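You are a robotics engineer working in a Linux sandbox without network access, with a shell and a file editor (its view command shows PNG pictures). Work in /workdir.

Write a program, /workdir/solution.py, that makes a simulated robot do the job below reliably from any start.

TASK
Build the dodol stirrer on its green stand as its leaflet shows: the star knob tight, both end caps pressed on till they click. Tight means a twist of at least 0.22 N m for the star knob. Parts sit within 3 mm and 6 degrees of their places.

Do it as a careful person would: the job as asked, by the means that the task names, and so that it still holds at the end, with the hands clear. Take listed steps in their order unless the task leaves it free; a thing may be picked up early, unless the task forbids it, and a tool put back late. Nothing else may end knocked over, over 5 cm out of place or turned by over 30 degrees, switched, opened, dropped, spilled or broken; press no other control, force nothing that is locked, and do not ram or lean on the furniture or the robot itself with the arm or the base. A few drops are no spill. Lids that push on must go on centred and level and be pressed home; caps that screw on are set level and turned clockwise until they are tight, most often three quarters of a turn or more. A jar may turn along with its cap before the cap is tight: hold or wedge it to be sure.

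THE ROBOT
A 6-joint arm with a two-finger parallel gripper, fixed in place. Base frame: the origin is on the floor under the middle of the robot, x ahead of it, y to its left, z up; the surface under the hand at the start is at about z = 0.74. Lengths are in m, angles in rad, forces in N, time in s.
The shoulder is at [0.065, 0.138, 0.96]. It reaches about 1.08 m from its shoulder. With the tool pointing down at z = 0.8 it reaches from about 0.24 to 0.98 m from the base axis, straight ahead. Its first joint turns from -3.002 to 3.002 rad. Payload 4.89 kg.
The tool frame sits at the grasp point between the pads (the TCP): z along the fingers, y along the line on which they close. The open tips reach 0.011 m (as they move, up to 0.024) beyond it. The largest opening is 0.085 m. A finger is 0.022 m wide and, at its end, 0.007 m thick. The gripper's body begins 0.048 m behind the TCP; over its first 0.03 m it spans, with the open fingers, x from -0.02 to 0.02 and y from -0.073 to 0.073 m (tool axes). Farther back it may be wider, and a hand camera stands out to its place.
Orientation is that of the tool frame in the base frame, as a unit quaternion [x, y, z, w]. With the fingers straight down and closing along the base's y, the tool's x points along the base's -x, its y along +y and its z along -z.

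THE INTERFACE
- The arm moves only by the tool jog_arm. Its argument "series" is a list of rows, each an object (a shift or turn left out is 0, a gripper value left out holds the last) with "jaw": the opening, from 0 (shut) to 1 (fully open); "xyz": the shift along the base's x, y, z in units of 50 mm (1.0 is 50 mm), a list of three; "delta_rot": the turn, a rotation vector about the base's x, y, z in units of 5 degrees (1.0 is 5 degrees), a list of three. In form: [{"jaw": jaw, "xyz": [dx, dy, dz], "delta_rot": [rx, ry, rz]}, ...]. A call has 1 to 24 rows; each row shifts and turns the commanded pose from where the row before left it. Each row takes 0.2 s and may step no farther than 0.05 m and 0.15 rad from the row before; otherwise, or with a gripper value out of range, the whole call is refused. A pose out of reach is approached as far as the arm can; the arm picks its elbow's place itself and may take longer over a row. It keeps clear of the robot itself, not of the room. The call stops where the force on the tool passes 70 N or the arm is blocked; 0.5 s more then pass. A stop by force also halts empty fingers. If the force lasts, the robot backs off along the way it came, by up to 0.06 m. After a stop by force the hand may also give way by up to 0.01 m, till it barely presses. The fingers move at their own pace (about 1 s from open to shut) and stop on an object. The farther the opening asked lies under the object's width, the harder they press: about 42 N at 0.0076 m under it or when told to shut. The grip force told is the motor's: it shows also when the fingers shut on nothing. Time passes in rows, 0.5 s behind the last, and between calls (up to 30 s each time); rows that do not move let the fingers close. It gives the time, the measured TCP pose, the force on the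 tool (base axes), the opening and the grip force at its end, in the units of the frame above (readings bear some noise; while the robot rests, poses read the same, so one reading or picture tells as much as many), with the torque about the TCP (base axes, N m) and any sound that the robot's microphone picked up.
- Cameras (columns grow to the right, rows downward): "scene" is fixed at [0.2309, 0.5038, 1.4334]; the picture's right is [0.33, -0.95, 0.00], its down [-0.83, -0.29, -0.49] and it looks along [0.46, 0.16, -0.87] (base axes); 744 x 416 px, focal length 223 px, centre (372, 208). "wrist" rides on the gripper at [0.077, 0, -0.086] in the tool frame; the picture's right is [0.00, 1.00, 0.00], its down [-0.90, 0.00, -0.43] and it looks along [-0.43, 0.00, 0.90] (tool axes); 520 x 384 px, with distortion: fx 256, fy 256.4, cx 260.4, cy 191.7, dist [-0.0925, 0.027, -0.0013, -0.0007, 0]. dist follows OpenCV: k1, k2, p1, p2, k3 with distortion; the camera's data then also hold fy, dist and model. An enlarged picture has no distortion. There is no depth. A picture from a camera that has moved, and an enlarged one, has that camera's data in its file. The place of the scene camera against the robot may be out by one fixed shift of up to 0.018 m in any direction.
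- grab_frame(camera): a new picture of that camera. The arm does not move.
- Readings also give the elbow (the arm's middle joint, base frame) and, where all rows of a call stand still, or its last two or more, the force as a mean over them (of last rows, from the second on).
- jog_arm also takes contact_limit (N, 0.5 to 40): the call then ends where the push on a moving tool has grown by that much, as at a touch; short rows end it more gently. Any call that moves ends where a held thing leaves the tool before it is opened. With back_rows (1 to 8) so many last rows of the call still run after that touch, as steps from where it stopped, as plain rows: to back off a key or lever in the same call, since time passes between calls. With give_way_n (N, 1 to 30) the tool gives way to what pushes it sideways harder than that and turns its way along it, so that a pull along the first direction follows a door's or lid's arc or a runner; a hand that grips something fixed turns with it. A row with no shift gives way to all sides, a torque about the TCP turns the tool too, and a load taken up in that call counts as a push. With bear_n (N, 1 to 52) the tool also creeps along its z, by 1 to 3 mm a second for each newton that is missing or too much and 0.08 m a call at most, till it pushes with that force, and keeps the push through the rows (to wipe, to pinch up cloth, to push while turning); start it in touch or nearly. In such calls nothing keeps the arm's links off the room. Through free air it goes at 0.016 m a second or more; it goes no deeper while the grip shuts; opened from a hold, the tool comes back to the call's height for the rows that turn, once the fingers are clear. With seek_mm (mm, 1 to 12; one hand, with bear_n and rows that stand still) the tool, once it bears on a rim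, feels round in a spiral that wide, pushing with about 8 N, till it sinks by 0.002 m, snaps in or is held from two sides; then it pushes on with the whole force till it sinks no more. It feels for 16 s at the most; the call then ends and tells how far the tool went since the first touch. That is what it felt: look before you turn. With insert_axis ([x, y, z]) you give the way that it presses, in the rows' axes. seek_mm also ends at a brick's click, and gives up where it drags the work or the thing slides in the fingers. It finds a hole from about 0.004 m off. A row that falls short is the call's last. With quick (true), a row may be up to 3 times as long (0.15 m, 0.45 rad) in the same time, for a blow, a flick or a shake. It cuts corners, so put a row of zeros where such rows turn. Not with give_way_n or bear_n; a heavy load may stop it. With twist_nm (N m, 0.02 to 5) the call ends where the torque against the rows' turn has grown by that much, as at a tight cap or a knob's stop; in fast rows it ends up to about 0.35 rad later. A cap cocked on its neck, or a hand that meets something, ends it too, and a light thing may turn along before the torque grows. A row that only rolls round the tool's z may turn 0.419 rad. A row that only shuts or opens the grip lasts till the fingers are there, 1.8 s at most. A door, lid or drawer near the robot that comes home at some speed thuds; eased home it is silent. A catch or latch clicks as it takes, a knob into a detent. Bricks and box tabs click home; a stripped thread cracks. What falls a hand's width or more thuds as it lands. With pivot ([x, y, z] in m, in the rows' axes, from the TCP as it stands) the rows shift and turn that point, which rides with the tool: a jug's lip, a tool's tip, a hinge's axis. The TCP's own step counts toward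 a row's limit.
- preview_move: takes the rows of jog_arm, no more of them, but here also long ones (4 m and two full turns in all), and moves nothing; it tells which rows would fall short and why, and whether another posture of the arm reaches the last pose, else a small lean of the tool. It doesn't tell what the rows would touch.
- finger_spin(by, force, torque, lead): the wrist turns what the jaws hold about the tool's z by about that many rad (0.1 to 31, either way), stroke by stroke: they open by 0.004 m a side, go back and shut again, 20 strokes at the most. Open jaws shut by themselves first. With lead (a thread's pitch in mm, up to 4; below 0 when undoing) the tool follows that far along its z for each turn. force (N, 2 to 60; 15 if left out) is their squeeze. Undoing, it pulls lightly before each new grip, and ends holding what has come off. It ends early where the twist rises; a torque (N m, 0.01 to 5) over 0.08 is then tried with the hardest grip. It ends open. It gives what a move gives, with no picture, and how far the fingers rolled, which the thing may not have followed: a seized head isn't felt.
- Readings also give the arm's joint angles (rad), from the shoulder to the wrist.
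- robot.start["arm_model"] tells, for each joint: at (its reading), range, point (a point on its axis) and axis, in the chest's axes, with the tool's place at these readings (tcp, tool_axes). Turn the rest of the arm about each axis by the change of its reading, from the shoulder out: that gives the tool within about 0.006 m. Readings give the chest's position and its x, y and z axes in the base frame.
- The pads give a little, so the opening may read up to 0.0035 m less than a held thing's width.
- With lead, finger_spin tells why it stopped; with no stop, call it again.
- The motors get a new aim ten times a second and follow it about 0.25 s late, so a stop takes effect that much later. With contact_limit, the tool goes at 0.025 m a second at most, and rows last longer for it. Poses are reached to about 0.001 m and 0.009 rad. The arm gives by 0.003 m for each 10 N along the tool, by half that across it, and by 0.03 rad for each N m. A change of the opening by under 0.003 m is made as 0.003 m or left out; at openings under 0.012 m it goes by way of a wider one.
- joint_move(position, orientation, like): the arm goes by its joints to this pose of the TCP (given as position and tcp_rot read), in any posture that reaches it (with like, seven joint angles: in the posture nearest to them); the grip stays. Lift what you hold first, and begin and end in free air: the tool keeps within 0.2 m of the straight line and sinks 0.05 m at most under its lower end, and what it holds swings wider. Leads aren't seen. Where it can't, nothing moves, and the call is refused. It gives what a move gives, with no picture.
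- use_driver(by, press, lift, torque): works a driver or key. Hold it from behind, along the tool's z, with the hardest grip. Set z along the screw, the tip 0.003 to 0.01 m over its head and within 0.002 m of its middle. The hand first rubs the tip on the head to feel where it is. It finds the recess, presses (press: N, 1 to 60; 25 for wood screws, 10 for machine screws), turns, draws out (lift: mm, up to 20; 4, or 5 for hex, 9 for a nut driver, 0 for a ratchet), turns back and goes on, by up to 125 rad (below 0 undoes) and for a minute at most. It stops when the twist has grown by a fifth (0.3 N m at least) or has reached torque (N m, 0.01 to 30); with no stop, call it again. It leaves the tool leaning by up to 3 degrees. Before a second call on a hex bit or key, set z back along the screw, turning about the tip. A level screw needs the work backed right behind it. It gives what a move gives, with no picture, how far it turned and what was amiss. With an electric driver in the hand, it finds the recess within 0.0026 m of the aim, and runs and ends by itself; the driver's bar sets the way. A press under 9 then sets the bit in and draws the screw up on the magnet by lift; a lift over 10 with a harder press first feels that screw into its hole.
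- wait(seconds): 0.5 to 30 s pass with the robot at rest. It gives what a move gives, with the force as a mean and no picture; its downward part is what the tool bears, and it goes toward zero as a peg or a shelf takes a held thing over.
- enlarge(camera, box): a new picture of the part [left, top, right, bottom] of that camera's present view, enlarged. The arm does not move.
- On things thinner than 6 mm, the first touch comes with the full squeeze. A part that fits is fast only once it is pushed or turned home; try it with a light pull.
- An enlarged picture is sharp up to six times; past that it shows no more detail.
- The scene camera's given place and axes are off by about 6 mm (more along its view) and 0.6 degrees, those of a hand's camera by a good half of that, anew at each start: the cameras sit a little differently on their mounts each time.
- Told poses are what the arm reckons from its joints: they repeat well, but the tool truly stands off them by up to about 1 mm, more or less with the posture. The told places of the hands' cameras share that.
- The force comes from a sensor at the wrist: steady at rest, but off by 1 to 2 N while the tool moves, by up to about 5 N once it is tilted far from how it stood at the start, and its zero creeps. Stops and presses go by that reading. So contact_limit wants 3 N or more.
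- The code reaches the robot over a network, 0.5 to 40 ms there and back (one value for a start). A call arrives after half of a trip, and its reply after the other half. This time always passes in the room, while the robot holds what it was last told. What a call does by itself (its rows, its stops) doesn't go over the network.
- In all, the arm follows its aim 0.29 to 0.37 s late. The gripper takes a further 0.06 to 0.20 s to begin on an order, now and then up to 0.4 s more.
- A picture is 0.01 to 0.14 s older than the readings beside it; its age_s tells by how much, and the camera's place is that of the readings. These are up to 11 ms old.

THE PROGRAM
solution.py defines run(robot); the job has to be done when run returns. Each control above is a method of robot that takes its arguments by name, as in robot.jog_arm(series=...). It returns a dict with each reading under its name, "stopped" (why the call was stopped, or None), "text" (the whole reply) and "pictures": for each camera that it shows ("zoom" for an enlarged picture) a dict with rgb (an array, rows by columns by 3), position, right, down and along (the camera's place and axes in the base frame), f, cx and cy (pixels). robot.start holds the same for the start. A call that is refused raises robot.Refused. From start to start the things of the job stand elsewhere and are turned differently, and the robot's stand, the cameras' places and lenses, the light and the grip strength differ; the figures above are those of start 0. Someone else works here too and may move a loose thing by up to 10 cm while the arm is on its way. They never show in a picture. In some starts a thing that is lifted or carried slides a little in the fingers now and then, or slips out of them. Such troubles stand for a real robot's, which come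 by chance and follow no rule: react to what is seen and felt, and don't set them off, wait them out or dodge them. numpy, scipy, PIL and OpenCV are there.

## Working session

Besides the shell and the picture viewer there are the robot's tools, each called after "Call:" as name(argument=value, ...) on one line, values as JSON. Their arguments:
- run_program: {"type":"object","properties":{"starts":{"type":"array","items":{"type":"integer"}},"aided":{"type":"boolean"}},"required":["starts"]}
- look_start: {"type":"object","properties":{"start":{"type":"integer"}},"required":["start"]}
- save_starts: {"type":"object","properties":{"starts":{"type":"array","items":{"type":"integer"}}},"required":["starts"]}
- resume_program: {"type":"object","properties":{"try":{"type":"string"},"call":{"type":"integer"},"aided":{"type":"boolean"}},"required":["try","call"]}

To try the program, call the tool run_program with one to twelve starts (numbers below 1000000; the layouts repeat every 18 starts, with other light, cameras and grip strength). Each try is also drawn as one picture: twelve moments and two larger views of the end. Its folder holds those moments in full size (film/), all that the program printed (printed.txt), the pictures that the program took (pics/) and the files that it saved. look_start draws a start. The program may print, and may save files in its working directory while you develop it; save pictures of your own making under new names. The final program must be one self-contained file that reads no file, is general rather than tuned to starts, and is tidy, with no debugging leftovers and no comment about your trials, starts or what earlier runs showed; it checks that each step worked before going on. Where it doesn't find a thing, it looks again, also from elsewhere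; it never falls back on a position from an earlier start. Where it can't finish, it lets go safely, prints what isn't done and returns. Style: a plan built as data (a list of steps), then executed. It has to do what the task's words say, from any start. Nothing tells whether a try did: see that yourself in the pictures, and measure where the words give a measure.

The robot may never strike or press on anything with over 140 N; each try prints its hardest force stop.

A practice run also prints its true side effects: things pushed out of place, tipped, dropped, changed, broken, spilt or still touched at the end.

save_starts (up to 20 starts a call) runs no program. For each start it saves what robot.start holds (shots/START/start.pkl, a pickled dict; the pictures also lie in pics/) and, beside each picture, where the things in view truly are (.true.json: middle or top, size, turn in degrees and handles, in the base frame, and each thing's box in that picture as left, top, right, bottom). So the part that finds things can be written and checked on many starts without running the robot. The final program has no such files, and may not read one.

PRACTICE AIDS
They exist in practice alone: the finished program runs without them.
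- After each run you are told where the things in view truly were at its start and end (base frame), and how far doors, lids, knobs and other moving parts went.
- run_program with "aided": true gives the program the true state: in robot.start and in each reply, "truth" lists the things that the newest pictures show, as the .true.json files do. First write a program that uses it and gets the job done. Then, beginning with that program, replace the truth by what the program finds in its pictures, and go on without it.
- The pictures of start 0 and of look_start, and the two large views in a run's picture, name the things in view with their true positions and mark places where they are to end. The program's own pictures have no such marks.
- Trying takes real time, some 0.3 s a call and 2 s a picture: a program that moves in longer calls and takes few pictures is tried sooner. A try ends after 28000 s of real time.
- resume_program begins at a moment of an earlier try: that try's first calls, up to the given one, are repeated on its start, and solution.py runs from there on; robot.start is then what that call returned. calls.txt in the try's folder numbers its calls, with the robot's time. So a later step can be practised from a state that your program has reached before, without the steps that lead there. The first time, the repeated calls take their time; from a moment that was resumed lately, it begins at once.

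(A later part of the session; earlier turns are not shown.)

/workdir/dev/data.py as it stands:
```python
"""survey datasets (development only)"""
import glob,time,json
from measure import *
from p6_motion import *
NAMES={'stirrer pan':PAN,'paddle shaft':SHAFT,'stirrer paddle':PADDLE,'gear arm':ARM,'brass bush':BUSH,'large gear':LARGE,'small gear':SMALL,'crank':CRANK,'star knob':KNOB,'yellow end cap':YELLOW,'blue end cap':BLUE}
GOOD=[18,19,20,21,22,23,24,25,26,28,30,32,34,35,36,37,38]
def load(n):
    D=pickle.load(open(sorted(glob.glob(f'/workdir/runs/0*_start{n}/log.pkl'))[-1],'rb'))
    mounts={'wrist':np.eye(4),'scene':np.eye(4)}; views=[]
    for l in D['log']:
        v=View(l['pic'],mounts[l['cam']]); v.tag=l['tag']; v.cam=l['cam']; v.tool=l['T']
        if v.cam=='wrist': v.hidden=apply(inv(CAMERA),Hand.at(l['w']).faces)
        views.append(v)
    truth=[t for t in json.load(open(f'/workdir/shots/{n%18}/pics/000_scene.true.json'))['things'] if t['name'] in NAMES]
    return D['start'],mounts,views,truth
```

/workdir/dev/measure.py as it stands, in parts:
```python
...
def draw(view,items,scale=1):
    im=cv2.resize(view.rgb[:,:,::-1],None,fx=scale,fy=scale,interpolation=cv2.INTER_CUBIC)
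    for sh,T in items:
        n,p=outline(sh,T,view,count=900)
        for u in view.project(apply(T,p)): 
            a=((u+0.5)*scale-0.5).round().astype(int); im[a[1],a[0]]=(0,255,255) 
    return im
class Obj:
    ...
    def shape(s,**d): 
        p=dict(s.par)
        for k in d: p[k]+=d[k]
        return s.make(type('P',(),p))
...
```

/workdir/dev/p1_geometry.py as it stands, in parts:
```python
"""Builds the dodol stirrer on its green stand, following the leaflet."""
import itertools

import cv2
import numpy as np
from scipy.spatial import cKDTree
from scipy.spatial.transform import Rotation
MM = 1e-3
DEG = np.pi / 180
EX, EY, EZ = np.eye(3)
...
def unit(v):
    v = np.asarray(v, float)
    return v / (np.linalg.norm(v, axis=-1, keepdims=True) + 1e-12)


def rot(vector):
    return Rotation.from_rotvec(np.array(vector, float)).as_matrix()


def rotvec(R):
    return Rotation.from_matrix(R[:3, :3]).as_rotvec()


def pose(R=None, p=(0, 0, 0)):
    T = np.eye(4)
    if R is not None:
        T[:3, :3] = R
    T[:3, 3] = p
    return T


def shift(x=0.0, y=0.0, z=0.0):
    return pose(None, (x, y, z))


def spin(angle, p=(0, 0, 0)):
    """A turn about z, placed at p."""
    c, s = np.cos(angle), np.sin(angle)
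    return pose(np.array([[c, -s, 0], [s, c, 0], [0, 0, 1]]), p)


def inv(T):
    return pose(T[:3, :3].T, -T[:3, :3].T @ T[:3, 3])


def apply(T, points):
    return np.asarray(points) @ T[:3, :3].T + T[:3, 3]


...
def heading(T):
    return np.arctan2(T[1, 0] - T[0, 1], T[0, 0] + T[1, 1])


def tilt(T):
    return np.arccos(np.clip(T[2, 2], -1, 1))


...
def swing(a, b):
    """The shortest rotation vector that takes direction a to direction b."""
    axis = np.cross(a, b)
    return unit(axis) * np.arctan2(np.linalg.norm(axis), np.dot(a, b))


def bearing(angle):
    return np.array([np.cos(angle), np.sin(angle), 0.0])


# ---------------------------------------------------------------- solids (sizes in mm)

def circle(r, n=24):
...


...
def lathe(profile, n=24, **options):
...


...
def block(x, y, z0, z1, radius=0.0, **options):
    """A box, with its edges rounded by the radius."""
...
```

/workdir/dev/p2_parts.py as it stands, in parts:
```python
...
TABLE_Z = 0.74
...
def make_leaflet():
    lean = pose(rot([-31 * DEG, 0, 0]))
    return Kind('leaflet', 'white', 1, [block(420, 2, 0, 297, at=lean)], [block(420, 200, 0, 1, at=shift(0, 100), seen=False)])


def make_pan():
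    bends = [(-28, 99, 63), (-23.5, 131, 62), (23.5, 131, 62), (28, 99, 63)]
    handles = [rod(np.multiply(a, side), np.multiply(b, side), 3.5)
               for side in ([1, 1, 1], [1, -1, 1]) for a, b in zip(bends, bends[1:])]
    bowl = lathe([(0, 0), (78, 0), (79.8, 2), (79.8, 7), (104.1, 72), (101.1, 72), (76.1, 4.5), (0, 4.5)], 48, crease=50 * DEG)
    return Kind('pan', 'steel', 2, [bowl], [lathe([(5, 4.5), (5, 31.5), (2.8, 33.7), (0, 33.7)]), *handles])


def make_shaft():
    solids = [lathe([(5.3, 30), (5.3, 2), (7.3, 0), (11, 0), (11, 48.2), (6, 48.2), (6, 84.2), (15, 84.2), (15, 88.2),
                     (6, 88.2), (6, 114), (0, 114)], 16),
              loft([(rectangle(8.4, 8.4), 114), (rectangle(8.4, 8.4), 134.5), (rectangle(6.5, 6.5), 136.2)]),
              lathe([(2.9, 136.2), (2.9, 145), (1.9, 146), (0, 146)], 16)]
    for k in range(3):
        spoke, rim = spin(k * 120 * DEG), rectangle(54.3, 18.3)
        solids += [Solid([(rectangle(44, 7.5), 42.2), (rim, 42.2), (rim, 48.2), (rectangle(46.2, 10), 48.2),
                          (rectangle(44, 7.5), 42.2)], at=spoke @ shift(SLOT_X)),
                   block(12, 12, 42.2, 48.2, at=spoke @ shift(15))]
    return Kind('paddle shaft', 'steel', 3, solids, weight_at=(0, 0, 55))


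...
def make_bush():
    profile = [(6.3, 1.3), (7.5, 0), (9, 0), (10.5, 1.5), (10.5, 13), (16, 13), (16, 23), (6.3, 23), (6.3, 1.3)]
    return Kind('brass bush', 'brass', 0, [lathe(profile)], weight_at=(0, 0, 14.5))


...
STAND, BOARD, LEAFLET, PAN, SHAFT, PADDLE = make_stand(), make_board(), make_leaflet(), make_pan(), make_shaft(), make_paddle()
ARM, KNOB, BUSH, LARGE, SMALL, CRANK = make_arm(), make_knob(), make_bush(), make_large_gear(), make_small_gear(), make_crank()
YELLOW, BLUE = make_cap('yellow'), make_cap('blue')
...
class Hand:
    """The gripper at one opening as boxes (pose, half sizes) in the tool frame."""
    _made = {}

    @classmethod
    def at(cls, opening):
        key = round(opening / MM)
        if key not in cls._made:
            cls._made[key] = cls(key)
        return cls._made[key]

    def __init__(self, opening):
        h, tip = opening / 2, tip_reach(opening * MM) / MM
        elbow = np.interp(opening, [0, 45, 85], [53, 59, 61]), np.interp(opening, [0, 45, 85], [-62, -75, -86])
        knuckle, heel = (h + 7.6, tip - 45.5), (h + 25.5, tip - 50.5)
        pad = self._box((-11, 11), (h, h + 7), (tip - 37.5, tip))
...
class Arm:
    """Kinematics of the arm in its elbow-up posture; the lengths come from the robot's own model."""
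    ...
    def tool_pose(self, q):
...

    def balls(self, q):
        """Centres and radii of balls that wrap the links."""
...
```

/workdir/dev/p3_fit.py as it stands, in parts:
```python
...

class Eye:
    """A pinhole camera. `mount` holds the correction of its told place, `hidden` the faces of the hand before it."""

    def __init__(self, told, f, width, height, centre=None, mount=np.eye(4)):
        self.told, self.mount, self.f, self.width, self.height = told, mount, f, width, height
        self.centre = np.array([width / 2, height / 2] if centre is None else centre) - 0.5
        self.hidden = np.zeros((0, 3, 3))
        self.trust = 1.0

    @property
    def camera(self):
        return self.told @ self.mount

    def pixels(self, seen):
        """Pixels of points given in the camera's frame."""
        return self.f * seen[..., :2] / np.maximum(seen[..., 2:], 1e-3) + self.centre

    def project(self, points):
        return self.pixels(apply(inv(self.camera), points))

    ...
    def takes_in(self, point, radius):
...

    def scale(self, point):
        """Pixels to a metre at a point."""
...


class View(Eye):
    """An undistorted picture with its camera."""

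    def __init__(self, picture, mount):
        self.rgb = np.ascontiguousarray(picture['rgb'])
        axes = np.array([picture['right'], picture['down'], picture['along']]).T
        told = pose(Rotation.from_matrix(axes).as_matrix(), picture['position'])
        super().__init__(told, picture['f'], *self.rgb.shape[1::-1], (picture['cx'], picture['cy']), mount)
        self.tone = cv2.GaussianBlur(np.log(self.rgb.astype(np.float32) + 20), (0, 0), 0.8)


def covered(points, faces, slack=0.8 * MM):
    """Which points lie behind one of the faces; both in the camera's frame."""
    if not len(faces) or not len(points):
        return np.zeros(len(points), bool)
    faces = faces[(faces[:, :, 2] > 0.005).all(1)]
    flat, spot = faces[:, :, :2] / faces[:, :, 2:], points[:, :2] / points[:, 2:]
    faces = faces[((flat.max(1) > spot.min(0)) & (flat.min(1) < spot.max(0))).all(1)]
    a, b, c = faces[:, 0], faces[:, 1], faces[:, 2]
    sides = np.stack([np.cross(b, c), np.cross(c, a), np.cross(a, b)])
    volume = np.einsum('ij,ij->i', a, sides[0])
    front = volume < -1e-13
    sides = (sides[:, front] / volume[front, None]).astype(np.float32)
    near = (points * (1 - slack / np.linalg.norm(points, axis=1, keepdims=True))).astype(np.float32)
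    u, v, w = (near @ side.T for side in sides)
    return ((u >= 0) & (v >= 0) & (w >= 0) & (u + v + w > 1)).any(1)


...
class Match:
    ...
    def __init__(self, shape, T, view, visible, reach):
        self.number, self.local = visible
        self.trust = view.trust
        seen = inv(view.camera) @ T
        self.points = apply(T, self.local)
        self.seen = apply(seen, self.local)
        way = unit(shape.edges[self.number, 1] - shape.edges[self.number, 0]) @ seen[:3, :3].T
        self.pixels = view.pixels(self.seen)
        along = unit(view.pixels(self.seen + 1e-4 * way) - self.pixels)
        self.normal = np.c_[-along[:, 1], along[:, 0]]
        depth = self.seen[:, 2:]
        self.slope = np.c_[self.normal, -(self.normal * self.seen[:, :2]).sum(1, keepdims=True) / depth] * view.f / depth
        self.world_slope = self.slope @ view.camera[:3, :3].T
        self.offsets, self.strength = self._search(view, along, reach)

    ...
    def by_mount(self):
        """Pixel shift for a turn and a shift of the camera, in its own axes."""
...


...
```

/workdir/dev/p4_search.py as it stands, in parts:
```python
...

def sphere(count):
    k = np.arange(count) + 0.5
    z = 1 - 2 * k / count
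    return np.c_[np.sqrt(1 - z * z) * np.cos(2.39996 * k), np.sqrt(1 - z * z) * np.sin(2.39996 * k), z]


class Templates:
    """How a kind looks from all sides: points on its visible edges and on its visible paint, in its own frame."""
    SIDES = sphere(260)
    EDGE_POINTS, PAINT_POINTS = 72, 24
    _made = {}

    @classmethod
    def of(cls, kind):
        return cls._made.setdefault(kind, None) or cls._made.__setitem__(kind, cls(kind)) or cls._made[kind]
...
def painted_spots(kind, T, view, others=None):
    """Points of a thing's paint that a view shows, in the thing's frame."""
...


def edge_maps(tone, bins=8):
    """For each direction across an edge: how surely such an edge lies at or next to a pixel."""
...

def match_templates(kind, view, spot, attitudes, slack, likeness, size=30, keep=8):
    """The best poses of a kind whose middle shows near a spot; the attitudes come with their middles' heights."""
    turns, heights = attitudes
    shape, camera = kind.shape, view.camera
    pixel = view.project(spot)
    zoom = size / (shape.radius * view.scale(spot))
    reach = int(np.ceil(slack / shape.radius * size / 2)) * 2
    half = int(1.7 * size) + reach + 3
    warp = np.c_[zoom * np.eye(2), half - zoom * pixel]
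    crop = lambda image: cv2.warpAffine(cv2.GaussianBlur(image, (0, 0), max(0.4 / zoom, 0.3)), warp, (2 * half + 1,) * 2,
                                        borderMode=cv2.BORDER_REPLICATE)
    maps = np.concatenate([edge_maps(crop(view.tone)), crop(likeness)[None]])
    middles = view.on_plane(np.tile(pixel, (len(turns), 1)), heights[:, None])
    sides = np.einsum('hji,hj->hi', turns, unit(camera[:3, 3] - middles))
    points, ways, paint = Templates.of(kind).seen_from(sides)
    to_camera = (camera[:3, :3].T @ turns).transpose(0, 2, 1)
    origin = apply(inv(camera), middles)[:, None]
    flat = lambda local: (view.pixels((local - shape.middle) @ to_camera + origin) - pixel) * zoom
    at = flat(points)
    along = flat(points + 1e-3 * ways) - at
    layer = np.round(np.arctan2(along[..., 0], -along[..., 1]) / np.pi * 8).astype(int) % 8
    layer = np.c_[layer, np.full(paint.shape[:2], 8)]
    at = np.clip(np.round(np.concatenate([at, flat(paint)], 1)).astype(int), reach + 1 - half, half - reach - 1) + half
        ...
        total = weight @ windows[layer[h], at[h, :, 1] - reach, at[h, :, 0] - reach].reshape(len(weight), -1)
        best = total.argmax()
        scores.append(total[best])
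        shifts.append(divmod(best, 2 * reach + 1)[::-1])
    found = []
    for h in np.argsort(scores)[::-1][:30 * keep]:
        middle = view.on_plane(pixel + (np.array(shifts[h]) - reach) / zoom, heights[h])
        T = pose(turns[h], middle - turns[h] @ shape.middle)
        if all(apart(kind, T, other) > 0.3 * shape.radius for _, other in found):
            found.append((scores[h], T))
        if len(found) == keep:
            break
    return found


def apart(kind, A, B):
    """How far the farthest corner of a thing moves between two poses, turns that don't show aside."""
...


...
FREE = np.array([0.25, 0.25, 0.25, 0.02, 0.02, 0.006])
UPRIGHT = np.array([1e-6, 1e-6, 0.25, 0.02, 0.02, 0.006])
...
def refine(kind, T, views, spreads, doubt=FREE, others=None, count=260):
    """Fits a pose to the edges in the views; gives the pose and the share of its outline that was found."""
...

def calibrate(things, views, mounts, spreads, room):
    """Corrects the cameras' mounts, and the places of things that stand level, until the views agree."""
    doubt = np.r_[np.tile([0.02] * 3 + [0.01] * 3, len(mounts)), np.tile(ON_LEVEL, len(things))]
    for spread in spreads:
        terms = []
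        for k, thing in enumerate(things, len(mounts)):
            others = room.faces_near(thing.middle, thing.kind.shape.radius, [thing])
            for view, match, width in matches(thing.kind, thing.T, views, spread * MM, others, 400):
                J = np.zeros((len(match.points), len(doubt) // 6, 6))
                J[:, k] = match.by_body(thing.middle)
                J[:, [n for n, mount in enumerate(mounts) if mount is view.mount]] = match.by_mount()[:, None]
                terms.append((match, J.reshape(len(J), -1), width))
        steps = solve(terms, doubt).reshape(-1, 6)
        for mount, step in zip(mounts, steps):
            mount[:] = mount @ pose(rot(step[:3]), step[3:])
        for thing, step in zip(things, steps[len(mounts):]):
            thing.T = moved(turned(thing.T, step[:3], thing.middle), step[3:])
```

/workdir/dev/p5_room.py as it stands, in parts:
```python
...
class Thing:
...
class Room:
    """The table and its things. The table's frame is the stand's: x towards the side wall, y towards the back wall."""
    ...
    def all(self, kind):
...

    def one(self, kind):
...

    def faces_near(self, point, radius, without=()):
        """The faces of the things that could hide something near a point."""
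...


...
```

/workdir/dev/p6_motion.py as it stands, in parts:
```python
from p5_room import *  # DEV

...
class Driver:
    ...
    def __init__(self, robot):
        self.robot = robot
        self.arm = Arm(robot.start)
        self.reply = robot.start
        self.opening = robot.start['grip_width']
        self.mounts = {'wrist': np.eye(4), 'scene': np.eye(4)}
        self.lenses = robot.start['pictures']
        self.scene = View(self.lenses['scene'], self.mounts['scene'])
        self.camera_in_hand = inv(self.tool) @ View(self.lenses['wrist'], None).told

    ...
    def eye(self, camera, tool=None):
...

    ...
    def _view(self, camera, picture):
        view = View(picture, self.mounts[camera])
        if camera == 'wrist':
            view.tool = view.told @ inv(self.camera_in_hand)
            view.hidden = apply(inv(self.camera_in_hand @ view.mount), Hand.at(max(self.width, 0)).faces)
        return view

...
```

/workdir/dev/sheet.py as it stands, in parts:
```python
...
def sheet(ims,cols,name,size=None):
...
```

View /workdir/tmp/s.png

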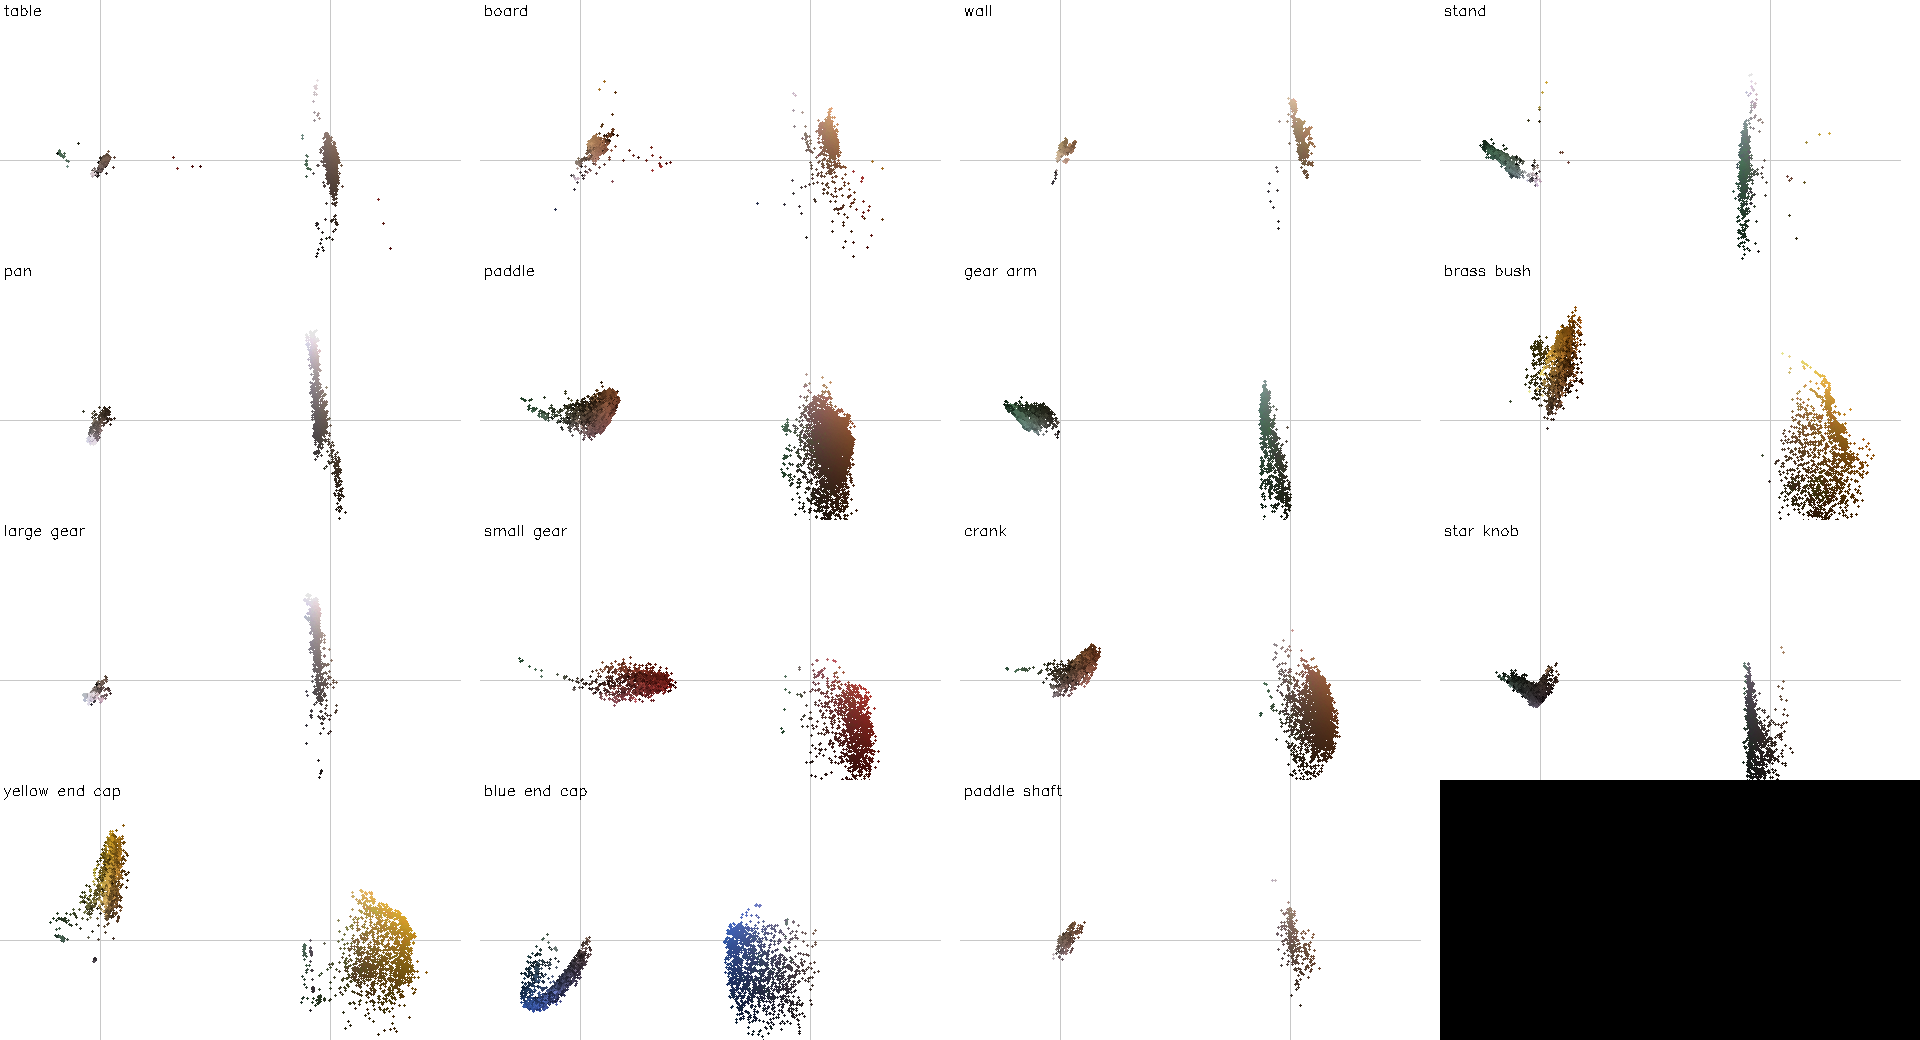

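```bash
cd /workdir/dev; python - <<'E'
s=open('p4_search.py').read()
a=s.index("def sphere(count)"); b=s.index("class Templates")
s=s[:a]+'''# A colour is a set of ramps (weights, from, to) over red less green, green less blue and lightness, all against the table's.
COLOURS = {
    'green': [((-1, 0, 0), 0.14, 0.28), ((0, 1, 0), -0.3, -0.15)],
    'yellow': [((0, 1, 0), 0.27, 0.45)],
    'red': [((1, 0, 0), 0.28, 0.42), ((1, -1, 0), 0.2, 0.35)],
    'blue': [((0, -1, 0), 0.18, 0.32)],
    'brown': [((1, -0.45, -0.12), 0.04, 0.1), ((-1, 0, 0), -0.45, -0.35), ((1, 0, 0), 0.02, 0.08)],
    'wood': [((1, 1, 0.3), 0.12, 0.25), ((1, 0, 0), 0.02, 0.07)],
    'black': [((-1, -1, 0), 0.06, 0.16), ((0, 0, -1), -0.15, 0.25), ((1, 0, 0), -0.27, -0.18), ((0, 1, 0), -0.33, -0.23)],
    'white': [((-1, -1, 0), 0.06, 0.14), ((0, 0, 1), 0.15, 0.4), ((1, 0, 0), -0.25, -0.17)],
    'grey': [((-1, -1, 0), 0.06, 0.16), ((1, 0, 0), -0.22, -0.15)],
    'mirror': [],
}


def likeness(tone, colour, table):
    """How much each pixel looks like a colour, from 0 to 1."""
    shade = (tone - table) @ np.array([[1, -1, 0], [0, 1, -1], [1 / 3, 1 / 3, 1 / 3]], np.float32).T
    like = np.full(tone.shape[:-1], 1.0 if COLOURS[colour] else 0.0, np.float32)
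    for weights, low, high in COLOURS[colour]:
        like *= np.clip((shade @ np.float32(weights) - low) / (high - low), 0, 1)
    return like


@functools.cache
def rests(kind):
    """The attitudes in which a kind lies still on a level top, the upright one first."""
    corners = kind.shape.corners - kind.weight_at
    downs = []
    for down in [-EZ, *np.unique(ConvexHull(corners).equations[:, :3].round(3), axis=0)]:
        nudged = [rot(swing(EZ, down)) @ unit(EZ + 0.15 * bearing(a)) for a in np.arange(8) * np.pi / 4]
        twins = [apply(spin(a), down) for a in np.arange(0, 2 * np.pi, 2 * np.pi / (kind.fold or 48))]
        steady = (corners @ down).max() < (corners @ np.transpose(nudged)).max(0).min() + 0.15 * MM
        if steady and all((twins @ known).max() < np.cos(15 * DEG) for known in downs):
            downs.append(unit(down))
    return [rot(swing(down, -EZ)) if down[2] < 0.999 else rot(np.pi * EX) for down in sorted(downs, key=lambda down: down[2])]


def template_size(kind):
    return np.clip(kind.shape.radius / (1.4 * MM), 18, 45)


@functools.cache
def attitudes(kind, which):
    """Turns to try, with the height of the middle for each: 'upright', 'resting' or 'any'."""
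    step = 4.5 / template_size(kind)
    headings = lambda fold: [spin(a)[:3, :3] for a in np.linspace(0, 2 * np.pi / fold, int(2 * np.pi / fold / step) + 1, endpoint=False)]
    turns = headings(kind.fold) if kind.fold else [np.eye(3)]
    if which == 'resting':
        turns += [H @ R for R in rests(kind)[1:] for H in headings(1)]
    if which == 'any':
        step = 0.22
        rolls = headings(kind.fold) if kind.fold else [np.eye(3)]
        turns = [rot(swing(EZ, up)) @ H for up in sphere(260) for H in rolls]
    turns = np.array(turns)
    return turns, TABLE_Z + 4 * MM - ((kind.shape.corners - kind.shape.middle) @ turns[:, 2].T).min(0)


'''+s[b:]
s=s.replace('''    _made = {}

    @classmethod
    def of(cls, kind):
        return cls._made.setdefault(kind, None) or cls._made.__setitem__(kind, cls(kind)) or cls._made[kind]
''','')
s=s.replace("class Templates:","@functools.cache\nclass Templates:")
s=s.replace("Templates.of(kind)","Templates(kind)")
s=s.replace('''def match_templates(kind, view, spot, attitudes, slack, likeness, size=30, keep=8):
    """The best poses of a kind whose middle shows near a spot; the attitudes come with their middles' heights."""
    turns, heights = attitudes
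''','''def match_templates(kind, view, spot, turns, heights, slack, size, keep):
    """The best poses of a kind whose middle shows near a spot, among the turns with their middles' heights."""
''')
s=s.replace('''    crop = lambda image: cv2.warpAffine(cv2.GaussianBlur(image, (0, 0), max(0.4 / zoom, 0.3)), warp, (2 * half + 1,) * 2,
                                        borderMode=cv2.BORDER_REPLICATE)
    maps = np.concatenate([edge_maps(crop(view.tone)), crop(likeness)[None]])
''','''    fine = int(np.ceil(1 / zoom))
    warp = np.c_[fine * zoom * np.eye(2), fine * (half + 0.5 - zoom * pixel) - 0.5]
    tone = cv2.warpAffine(view.tone, warp, (fine * (2 * half + 1),) * 2, borderMode=cv2.BORDER_REPLICATE)
    tone = cv2.GaussianBlur(cv2.resize(tone, (2 * half + 1,) * 2, interpolation=cv2.INTER_AREA), (0, 0), 0.5)
    maps = np.concatenate([edge_maps(tone), likeness(tone, kind.colour, view.table)[None]])
''').replace("    warp = np.c_[zoom * np.eye(2), half - zoom * pixel]\n","")
s=s.replace('''        if all(apart(kind, T, other) > 0.3 * shape.radius for _, other in found):
            found.append((scores[h], T))''','''        if all(apart(kind, T, other) > 0.3 * shape.radius for other in found):
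            found.append(T)''')
open('p4_search.py','w').write(s)

s=open('p1_geometry.py').read()
s=s.replace("import itertools\n","import functools\nimport itertools\n").replace("import cKDTree","import ConvexHull")
s=s.replace('''# ---------------------------------------------------------------- solids''','''def sphere(count):
    """Directions spread evenly."""
    k = np.arange(count) + 0.5
    z = 1 - 2 * k / count
    return np.c_[np.sqrt(1 - z * z) * np.cos(2.39996 * k), np.sqrt(1 - z * z) * np.sin(2.39996 * k), z]


# ---------------------------------------------------------------- solids''')
open('p1_geometry.py','w').write(s)
s=open('p2_parts.py').read()
s=s.replace("'pan', 'steel'","'pan', 'grey'").replace("'paddle shaft', 'steel'","'paddle shaft', 'mirror'").replace("'brass bush', 'brass'","'brass bush', 'yellow'")
s=s.replace("block(420, 2, 0, 297, at=lean)","block(420, 2, 0, 305, at=lean)").replace("-31 * DEG","-30 * DEG")
open('p2_parts.py','w').write(s)

s=open('p3_fit.py').read()
s=s.replace('''class Eye:
    """A pinhole camera. `mount` holds the correction of its told place, `hidden` the faces of the hand before it."""

    def __init__(self, told, f, width, height, centre=None, mount=np.eye(4)):
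        self.told, self.mount, self.f, self.width, self.height = told, mount, f, width, height
''','''class Camera:
    """What is learnt about one of the robot's cameras: the correction of its told place and its tone for the table."""

    def __init__(self, trust=1.0):
        self.mount = np.eye(4)
        self.table = np.log(np.array([130, 113, 99], np.float32))
        self.trust = trust


class Eye:
    """A pinhole view. `hidden` holds the faces of the robot's own parts before it."""

    def __init__(self, told, f, width, height, centre=None, source=Camera()):
        self.told, self.source, self.f, self.width, self.height = told, source, f, width, height
''').replace("        self.trust = 1.0\n\n    @property","\n    @property").replace("self.told @ self.mount","self.told @ self.source.mount")
s=s.replace("def __init__(self, picture, mount):","def __init__(self, picture, source):").replace("(picture['cx'], picture['cy']), mount)","(picture['cx'], picture['cy']), source)")
s=s.replace("self.trust = view.trust","self.trust = view.source.trust")
s=s.replace('''

def covered(points''','''
    def sample(self, image, points):
        """The values of an image of this view at points of the room, and which of them lie in the picture."""
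        seen = apply(inv(self.camera), points)
        pixels = np.clip(self.pixels(seen), -9, 9999).astype(np.float32)
        return cv2.remap(image, pixels[..., 0], pixels[..., 1], cv2.INTER_LINEAR), self.inside(pixels) & (seen[..., 2] > 0.02)

    def shadow(self, faces):
        """A mask of the pixels that faces, given in the camera's frame, cover."""
        mask = np.zeros((self.height, self.width), np.uint8)
        for corners in self.pixels(faces[(faces[:, :, 2] > 0.01).all(1)]).round().astype(np.int32):
            cv2.fillConvexPoly(mask, corners, 1)
        return mask


def covered(points''')
open('p3_fit.py','w').write(s)
s=open('p4_search.py').read()
s=s.replace("view.table)","view.source.table)").replace("def calibrate(things, views, mounts, spreads, room):","def calibrate(things, views, cameras, spreads, room):")
s=s.replace("len(mounts)","len(cameras)").replace("[n for n, mount in enumerate(mounts) if mount is view.mount]] = match.by_mount()[:, None]","cameras.index(view.source)] = match.by_mount()")
s=s.replace('''        for mount, step in zip(mounts, steps):
            mount[:] = mount @ pose(rot(step[:3]), step[3:])''','''        for camera, step in zip(cameras, steps):
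            camera.mount = camera.mount @ pose(rot(step[:3]), step[3:])''')
open('p4_search.py','w').write(s)

s=open('p6_motion.py').read()
s=s.replace("self.mounts = {'wrist': np.eye(4), 'scene': np.eye(4)}","self.cameras = {'wrist': Camera(), 'scene': Camera(0.3)}").replace("self.mounts[","self.cameras[")
s=s.replace('''            view.hidden = apply(inv(self.camera_in_hand @ view.mount), Hand.at(max(self.width, 0)).faces)
''','''            view.hidden = apply(inv(self.camera_in_hand @ view.source.mount), Hand.at(max(self.width, 0)).faces)
        else:
            view.hidden = apply(inv(view.camera), self.arm.faces(self.joints, max(self.width, 0)))
''')
open('p6_motion.py','w').write(s)
s=open('p2_parts.py').read()
s+='''
    def faces(self, q, opening):
        """Faces that stand for the arm and the hand where they hide things from a camera."""
        ball = lathe([(0, -1), (0.85, -0.7), (1.15, 0), (0.85, 0.7), (0, 1)], 6).faces / MM
        hand = [apply(self.tool_pose(q) @ T, block(*2 * half[:2] / MM, -half[2] / MM, half[2] / MM).faces) for T, half in Hand.at(opening).boxes]
        return np.concatenate(hand + [centre + radius * ball for centre, radius in zip(*self.balls(q))])
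'''
open('p2_parts.py','w').write(s)
E
cat > p5b_find.py <<'E'
from p5_room import *  # DEV


# ---------------------------------------------------------------- finding things

def unexplained(view, room, colour):
    """Where a view shows a colour (for mirroring steel: sharp edges) that no known thing accounts for."""
    to_camera = inv(view.camera)
    if colour == 'mirror':
        steps = [cv2.Sobel(view.tone, cv2.CV_32F, *d) / 8 for d in ((1, 0), (0, 1))]
        found = np.clip(np.hypot(*(np.abs(step).max(2) for step in steps)) / 0.03 - 0.7, 0, 1)
    else:
        found = likeness(view.tone, colour, view.source.table)
    mask = view.shadow(view.hidden)
    blind = mask.copy()
    for thing in room.things:
        if thing.kind is LEAFLET or thing.kind.colour == colour or colour == 'mirror':
            shadow = view.shadow(apply(to_camera, thing.faces))
            if thing.kind is LEAFLET:
                blind |= shadow
            elif thing.kind is BOARD and colour == 'mirror':
                shadow[:] = 0
                edges = view.project(apply(thing.T, BOARD.shape.edges[:, :2]))
                cv2.polylines(shadow, list(edges.round().astype(np.int32)), False, 1, 3)
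            mask |= shadow
    grown = cv2.dilate(mask, np.ones((int(8 * MM * view.f / 0.5) | 1,) * 2, np.uint8))
    return found * (1 - grown), 1 - blind.astype(np.float32)


def likely_spots(kind, views, room, count, region):
    """The places on the table where a kind's colour shows most; `region` is a grid of points 3 mm apart."""
    paint = kind.spots.mean(0)
    size = np.linalg.norm((kind.spots - paint)[:, :2], axis=1).mean() / (3 * MM)
    points = region + min(paint[2] + 4 * MM, 0.035) * EZ
    total, seen = np.zeros((2, *region.shape[:2]), np.float32)
    for view in views:
        values, inside = view.sample(np.dstack(unexplained(view, room, kind.colour)), points)
        total += values[..., 0] * inside
        seen += values[..., 1] * inside
    share = total / (seen + 0.5)
    share = cv2.GaussianBlur(share, (0, 0), 0.7 * size) - 0.6 * cv2.GaussianBlur(share, (0, 0), 2 * size)
    spots = []
    while len(spots) < count and share.max() > 0.015:
        row, column = np.unravel_index(share.argmax(), share.shape)
        spots.append(points[row, column])
        cv2.circle(share, (int(column), int(row)), int(1.7 * size + 2), 0, -1)
    return spots


def paint_share(kind, T, views, others=None):
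    """How much of a thing's visible paint has its colour in the views."""
    shares = [[1.0]]
    for view in views if COLOURS[kind.colour] else ():
        spots = painted_spots(kind, T, view, others)
        if len(spots):
            shares.append(likeness(view.sample(view.tone, apply(T, spots)[None])[0], kind.colour, view.source.table)[0])
    return np.concatenate(shares).mean()


def sighting(kind, spot, views, room, which, slack=None):
    """The pose that best explains what the views show near a spot, with a score that is over 0.5 for a sure one."""
    radius = kind.shape.radius
    if slack is None:
        slack = np.linalg.norm((kind.spots.mean(0) - kind.shape.middle)[:2]) + 0.45 * radius + 4 * MM
    others = room.faces_near(spot, radius + slack)
    views = [view for view in views if view.takes_in(spot, radius)]

    def clearness(view):
        ring = apply(inv(view.camera), spot + 0.6 * radius * sphere(24)[:12])
        open_to = view.inside(view.pixels(ring)) & ~covered(ring, np.concatenate([view.hidden, apply(inv(view.camera), others)]))
        return open_to.mean() ** 2 * view.scale(spot) * unit(view.camera[:3, 3] - spot)[2]

    views = sorted(views, key=clearness, reverse=True)[:4]
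    size = template_size(kind) if which != 'any' else min(template_size(kind), 24)
    starts = []
    for view in views[:2]:
        for T in match_templates(kind, view, spot, *attitudes(kind, which), slack, size, 6 if which == 'any' else 4):
            if all(apart(kind, T, other) > 0.1 * radius for other in starts):
                starts.append(T)
    doubt = UPRIGHT if which == 'upright' else FREE
    coarse = max(2.2 * radius / size / MM, 2.0)
    rough = [refine(kind, T, views[:3], [coarse, 0.6 * coarse], doubt, None, 120) for T in starts]
    best = -1, None
    for T, _ in sorted(rough, key=lambda fit: -fit[1])[:3]:
        T, support = refine(kind, T, views, [0.5 * coarse, 1.0, 0.8], doubt, others)
        sunk = TABLE_Z - apply(T, kind.shape.corners)[:, 2].min()
        score = support - 0.3 * (1 - paint_share(kind, T, views, others)) + 0.03 * (tilt(T) < 5 * DEG) - 30 * max(sunk - 2 * MM, 0)
        best = max(best, (score, T), key=lambda entry: entry[0])
    return best


def find(kind, views, room, region, count=1):
    """Looks for things of a kind that the room doesn't hold yet; gives (score, pose) for each, the best first."""
    first = 'upright' if kind in (STAND, BOARD, LEAFLET, PAN) else 'resting'
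    seen = [sighting(kind, spot, views, room, first) + (spot,) for spot in likely_spots(kind, views, room, count + 4, region)]
    seen.sort(key=lambda entry: -entry[0])
    for k, (score, T, spot) in enumerate(seen):
        if first == 'resting' and (k < count and (score < 0.6 or tilt(T) > 5 * DEG) or seen[:count][-1][0] < 0.45):
            seen[k] = max(seen[k], sighting(kind, spot, views, room, 'any') + (spot,), key=lambda entry: entry[0])
    found = []
    for score, T, _ in sorted(seen, key=lambda entry: -entry[0]):
        middle = None if T is None else apply(T, kind.shape.middle)
        if score > 0.3 and all(np.linalg.norm(apply(other, kind.shape.middle) - middle) > 0.5 * kind.shape.radius for _, other in found):
            found.append((score, T))
    return found[:count]


def table_grid(frame, x_span, y_span):
    x, y = np.meshgrid(np.arange(*x_span, 3 * MM), np.arange(*y_span, 3 * MM))
    return apply(frame, np.stack([x, y, 0 * x], -1))
E
sed -i 's/from p5_room import/from p5b_find import/' p6_motion.py
python - <<'E'
s=open('/workdir/dev/data.py').read()
s=s.replace("mounts={'wrist':np.eye(4),'scene':np.eye(4)}","mounts={'wrist':Camera(),'scene':Camera(0.3)}; arm=Arm(D['start'])")
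s=s.replace("        views.append(v)","        else: v.hidden=apply(inv(v.camera),arm.faces(l['q'],l['w']))\n        views.append(v)")
open('/workdir/dev/data.py','w').write(s)
E
cat > t9.py <<'E'
from data import *
for k in NAMES.values(): print(k.name,[round(tilt(pose(R))/DEG) for R in rests(k)],[len(attitudes(k,w)[0]) for w in('upright','resting','any')])
S=pickle.load(open('/workdir/tmp/stands.pkl','rb'))
for n in range(39):
    st=pickle.load(open(f'/workdir/shots/{n}/start.pkl','rb')) if n<18 else load(n)[0]
    t0=time.time(); v=View(st['pictures']['scene'],Camera()); v.hidden=apply(inv(v.camera),Arm(st).faces(np.delete(st['joint angles'],2),0.085))
    room=Room(None); room.things=[]
    r=find(STAND,[v],room,table_grid(shift(0,0,TABLE_Z),(-1.05,1.05),(-1.05,1.05)))
    print(n,[(round(float(s),2),round(np.linalg.norm((T-S[n%18])[:2,3])*1000),round((heading(T)-heading(S[n%18]))/DEG)) for s,T in r],round(time.time()-t0,1),end=' | ')
E
python t9.py
```

```text
pan [0, 71, 71, 71, 71, 180] [32, 347, 3900]
paddle shaft [0, 35, 35, 51, 90, 114, 126, 127] [21, 462, 2600]
paddle [84, 84, 90, 90, 180] [21, 185, 3900]
gear arm [0, 90, 104, 136, 145, 145, 147] [63, 441, 7540]
brass bush [65, 90, 180] [1, 53, 260]
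large gear [0, 90, 90, 90, 180] [12, 196, 2080]
small gear [0, 102, 104, 104, 104, 180] [9, 184, 2080]
crank [0, 68, 68, 90, 90, 90, 90, 141, 141, 149, 149, 151] [48, 576, 7540]
star knob [56, 58, 90, 111, 180] [5, 109, 1300]
yellow end cap [0, 90, 116, 180] [1, 79, 260]
blue end cap [0, 90, 116, 180] [1, 79, 260]
0 [(0.68, 1, 0)] 0.5 | 1 [(0.74, 0, 0)] 0.5 | 2 [(0.64, 1, 0)] 0.4 | 3 [(0.69, 0, 0)] 0.4 | 4 [(0.54, 2, 0)] 0.4 | 5 [(0.64, 9, 0)] 0.4 | 6 [(0.62, 2, 0)] 0.4 | 7 [(0.7, 2, 0)] 0.4 | 8 [(0.61, 3, 0)] 0.4 | 9 [(0.75, 0, 0)] 0.4 | 10 [(0.67, 2, 0)] 0.4 | 11 [(0.74, 0, 0)] 0.4 | 12 [(0.7, 0, 0)] 0.4 | 13 [(0.67, 0, 0)] 0.4 | 14 [(0.64, 1, 0)] 0.4 | 15 [(0.72, 1, 0)] 0.4 | 16 [(0.62, 0, 0)] 0.4 | 17 [(0.68, 1, 0)] 0.4 | 18 [(0.65, 10, 0)] 0.4 | 19 [(0.77, 7, -1)] 0.4 | 20 [(0.57, 10, 0)] 0.4 | 21 [(0.65, 4, 0)] 0.4 | 22 [(0.64, 4, 1)] 0.4 | 23 [(0.61, 20, -1)] 0.4 | 24 [(0.64, 24, 0)] 0.4 | 25 [(0.69, 13, 2)] 0.4 | 26 [(0.66, 16, -1)] 0.4 | 27 [(0.7, 20, 0)] 0.4 | 28 [(0.63, 4, -1)] 0.4 | 29 [(0.73, 5, 1)] 0.4 | 30 [(0.71, 18, 1)] 0.4 | 31 [(0.73, 4, 1)] 0.4 | 32 [(0.67, 7, 0)] 0.4 | 33 [(0.65, 5, 1)] 0.4 | 34 [(0.62, 7, 0)] 0.4 | 35 [(0.72, 15, 0)] 0.4 | 36 [(0.69, 4, 0)] 0.4 | 37 [(0.75, 11, 0)] 0.4 | 38 [(0.65, 9, 0)] 0.4 | 
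```

```bash
cd /workdir/dev; python - <<'E'
s=open('p1_geometry.py').read()
s=s.replace('''    axis = np.cross(a, b)
    return unit(axis) * np.arctan2(np.linalg.norm(axis), np.dot(a, b))''','''    axis = np.cross(a, b)
    sine = np.linalg.norm(axis)
    return unit(axis if sine > 1e-7 else np.cross(a, np.eye(3)[np.argmin(np.abs(a))])) * np.arctan2(sine, np.dot(a, b))''')
open('p1_geometry.py','w').write(s)
s=open('p4_search.py').read()
s=s.replace("rot(swing(down, -EZ)) if down[2] < 0.999 else rot(np.pi * EX) for","rot(swing(down, -EZ)) for")
open('p4_search.py','w').write(s)
E
cat >> p5b_find.py <<'E'


def table_tone(views, frame):
    """The colour that the bare table has in the views."""
    points = table_grid(frame, (-0.3, 0.45), (-0.42, -0.2))[::3, ::3]
    return np.median(np.concatenate([tone[inside] for tone, inside in (view.sample(view.tone, points) for view in views)]), axis=0)


def side_wall(views, frame):
    """How far from the stand the brown table gives way to the yellow wall."""
    points = table_grid(frame, (0.42, 0.75), (-0.42, 0.3))
    total = count = 0
    for view in views:
        tone, inside = view.sample(view.tone, points)
        yellow = np.clip((tone - view.source.table) @ np.float32([-1, 2, -1]), -0.05, 0.15)
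        both = inside[:, 3:] & inside[:, :-3]
        total, count = total + ((yellow[:, 3:] - yellow[:, :-3]) * both).sum(0), count + both.sum(0)
    return 0.42 + 3 * MM * (1.5 + np.argmax(total / (count + 50))), total / (count + 50)
E
cat > t10.py <<'E'
from data import *
def stock(n,verbose=False):
    st,cams,views,truth=load(n); t0=time.time()
    v=View(st['pictures']['scene'],cams['scene']); v.hidden=apply(inv(v.camera),Arm(st).faces(np.delete(st['joint angles'],2),0.085))
    room=Room(None); room.things=[]
    Ts=find(STAND,[v],room,table_grid(shift(0,0,TABLE_Z),(-1.05,1.05),(-1.05,1.05)))[0][1]
    W=[v for v in views if v.cam=='wrist']; sc=[v for v in views if v.cam=='scene']
    F=spin(heading(Ts),(*Ts[:2,3],TABLE_Z))
    cams['wrist'].table=table_tone(W[:4],F); cams['scene'].table=table_tone(sc,F)
    s,T=sighting(STAND,apply(Ts,STAND.shape.middle),W,room,'upright',0.04); T[2,3]=TABLE_Z
    stand=Thing(STAND,T); room=Room(stand)
    calibrate([stand],W,[cams['wrist']],[6,4,3,2,1.5,1,0.7],room)
    cams['scene'].mount=inv(v.told)@stand.T@inv(Ts)@v.told
    calibrate([stand],views,list(cams.values()),[4,3,2,1],room)
    region=table_grid(room.frame,(-0.6,0.62),(-0.47,0.34)); sc={}
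    for kind in (LEAFLET,BOARD,PAN,ARM,LARGE,SMALL,BUSH,YELLOW,BLUE,KNOB,CRANK,PADDLE,SHAFT):
        t1=time.time()
        for s,T in find(kind,views,room,region,3 if kind is PADDLE else 1):
            th=Thing(kind,T); th.score=s; room.things.append(th)
        if verbose: print(kind.name,round(time.time()-t1,1),end=', ')
        if kind is LARGE:
            marks=[t for t in room.things if t.kind is not LEAFLET and tilt(t.T)<2*DEG]
            for t in marks:
                z=min((0,0.008,0.01),key=lambda z:abs(TABLE_Z+z-t.T[2,3])) if t.kind is LARGE else 0
                t.T=spin(heading(t.T),(*t.T[:2,3],TABLE_Z+z))
            calibrate(marks,views,list(cams.values()),[3,2,1.5,1,0.7,0.5],room)
    line=''
    for t in truth:
        k=NAMES[t['name']]; c=np.array(t['centre']); ths=room.all(k)
        if not ths: line+=' MISS:'+k.name; continue
        mids=[(th,apply(th.T@spin(a*2*np.pi/3 if k is SHAFT else 0),th.kind.shape.middle+(0.0143*EX if k is SHAFT else 0))) for th in ths for a in range(3)]
        th,m=min(mids,key=lambda e:np.linalg.norm(e[1]-c)); e=np.linalg.norm(m-c)*1000; dt=abs(tilt(th.T)/DEG-t['tilt'])
        line+=' %s%s %.2f/%.1f/%d'%('!!' if e>3.5 or dt>5 else '',k.name[:2]+k.name[-1],th.score,e,dt)
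    x,prof=side_wall(views,room.frame)
    line+=' L%s B%s wall %.3f'%([round(float(t.score),2) for t in room.all(LEAFLET)],[round(float(t.score),2) for t in room.all(BOARD)],x)
    m=cams['wrist'].mount
    print(n,line,(rotvec(m)/DEG).round(2),(m[:3,3]*1000).round(1),round(time.time()-t0),'s',flush=True)
    pickle.dump(dict(things=[(t.kind.name,t.T) for t in room.things],side=x,mounts={k:c.mount for k,c in cams.items()},table={k:c.table for k,c in cams.items()}),open(f'/workdir/tmp/room{n}.pkl','wb'))
    return room,views
if __name__=='__main__':
    for n in (map(int,sys.argv[1:]) if len(sys.argv)>1 else GOOD): room,views=stock(n,len(sys.argv)==2)
    if len(sys.argv)==2: sheet([draw(v,[(t.kind.shape,t.T) for t in room.things]) for v in views[:4]],2,'/workdir/tmp/s.png',(480,990))
E
python t10.py 18
```

```text
leaflet 1.2, parts board 1.3, pan 1.3, gear arm 1.6, large gear 2.1, small gear 1.3, brass bush 1.2, yellow end cap 0.8, blue end cap 0.9, star knob 0.9, crank 2.8, paddle 3.1, paddle shaft 2.8, 18  pan 0.55/0.6/0 pat 0.58/3.0/0 pae 0.63/1.6/1 pae 0.67/1.0/0 pae 0.64/2.3/2 gem 0.79/0.8/0 brh 0.67/1.8/0 lar 0.62/1.8/0 smr 0.63/1.1/0 crk 0.65/1.9/0 stb 0.74/1.7/4 yep 0.77/2.4/1 blp 0.70/0.9/2 L[] B[0.69] wall 0.575 [ 0.13 -0.23 -0.07] [-5.   1.1  0.3] 23 s
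```

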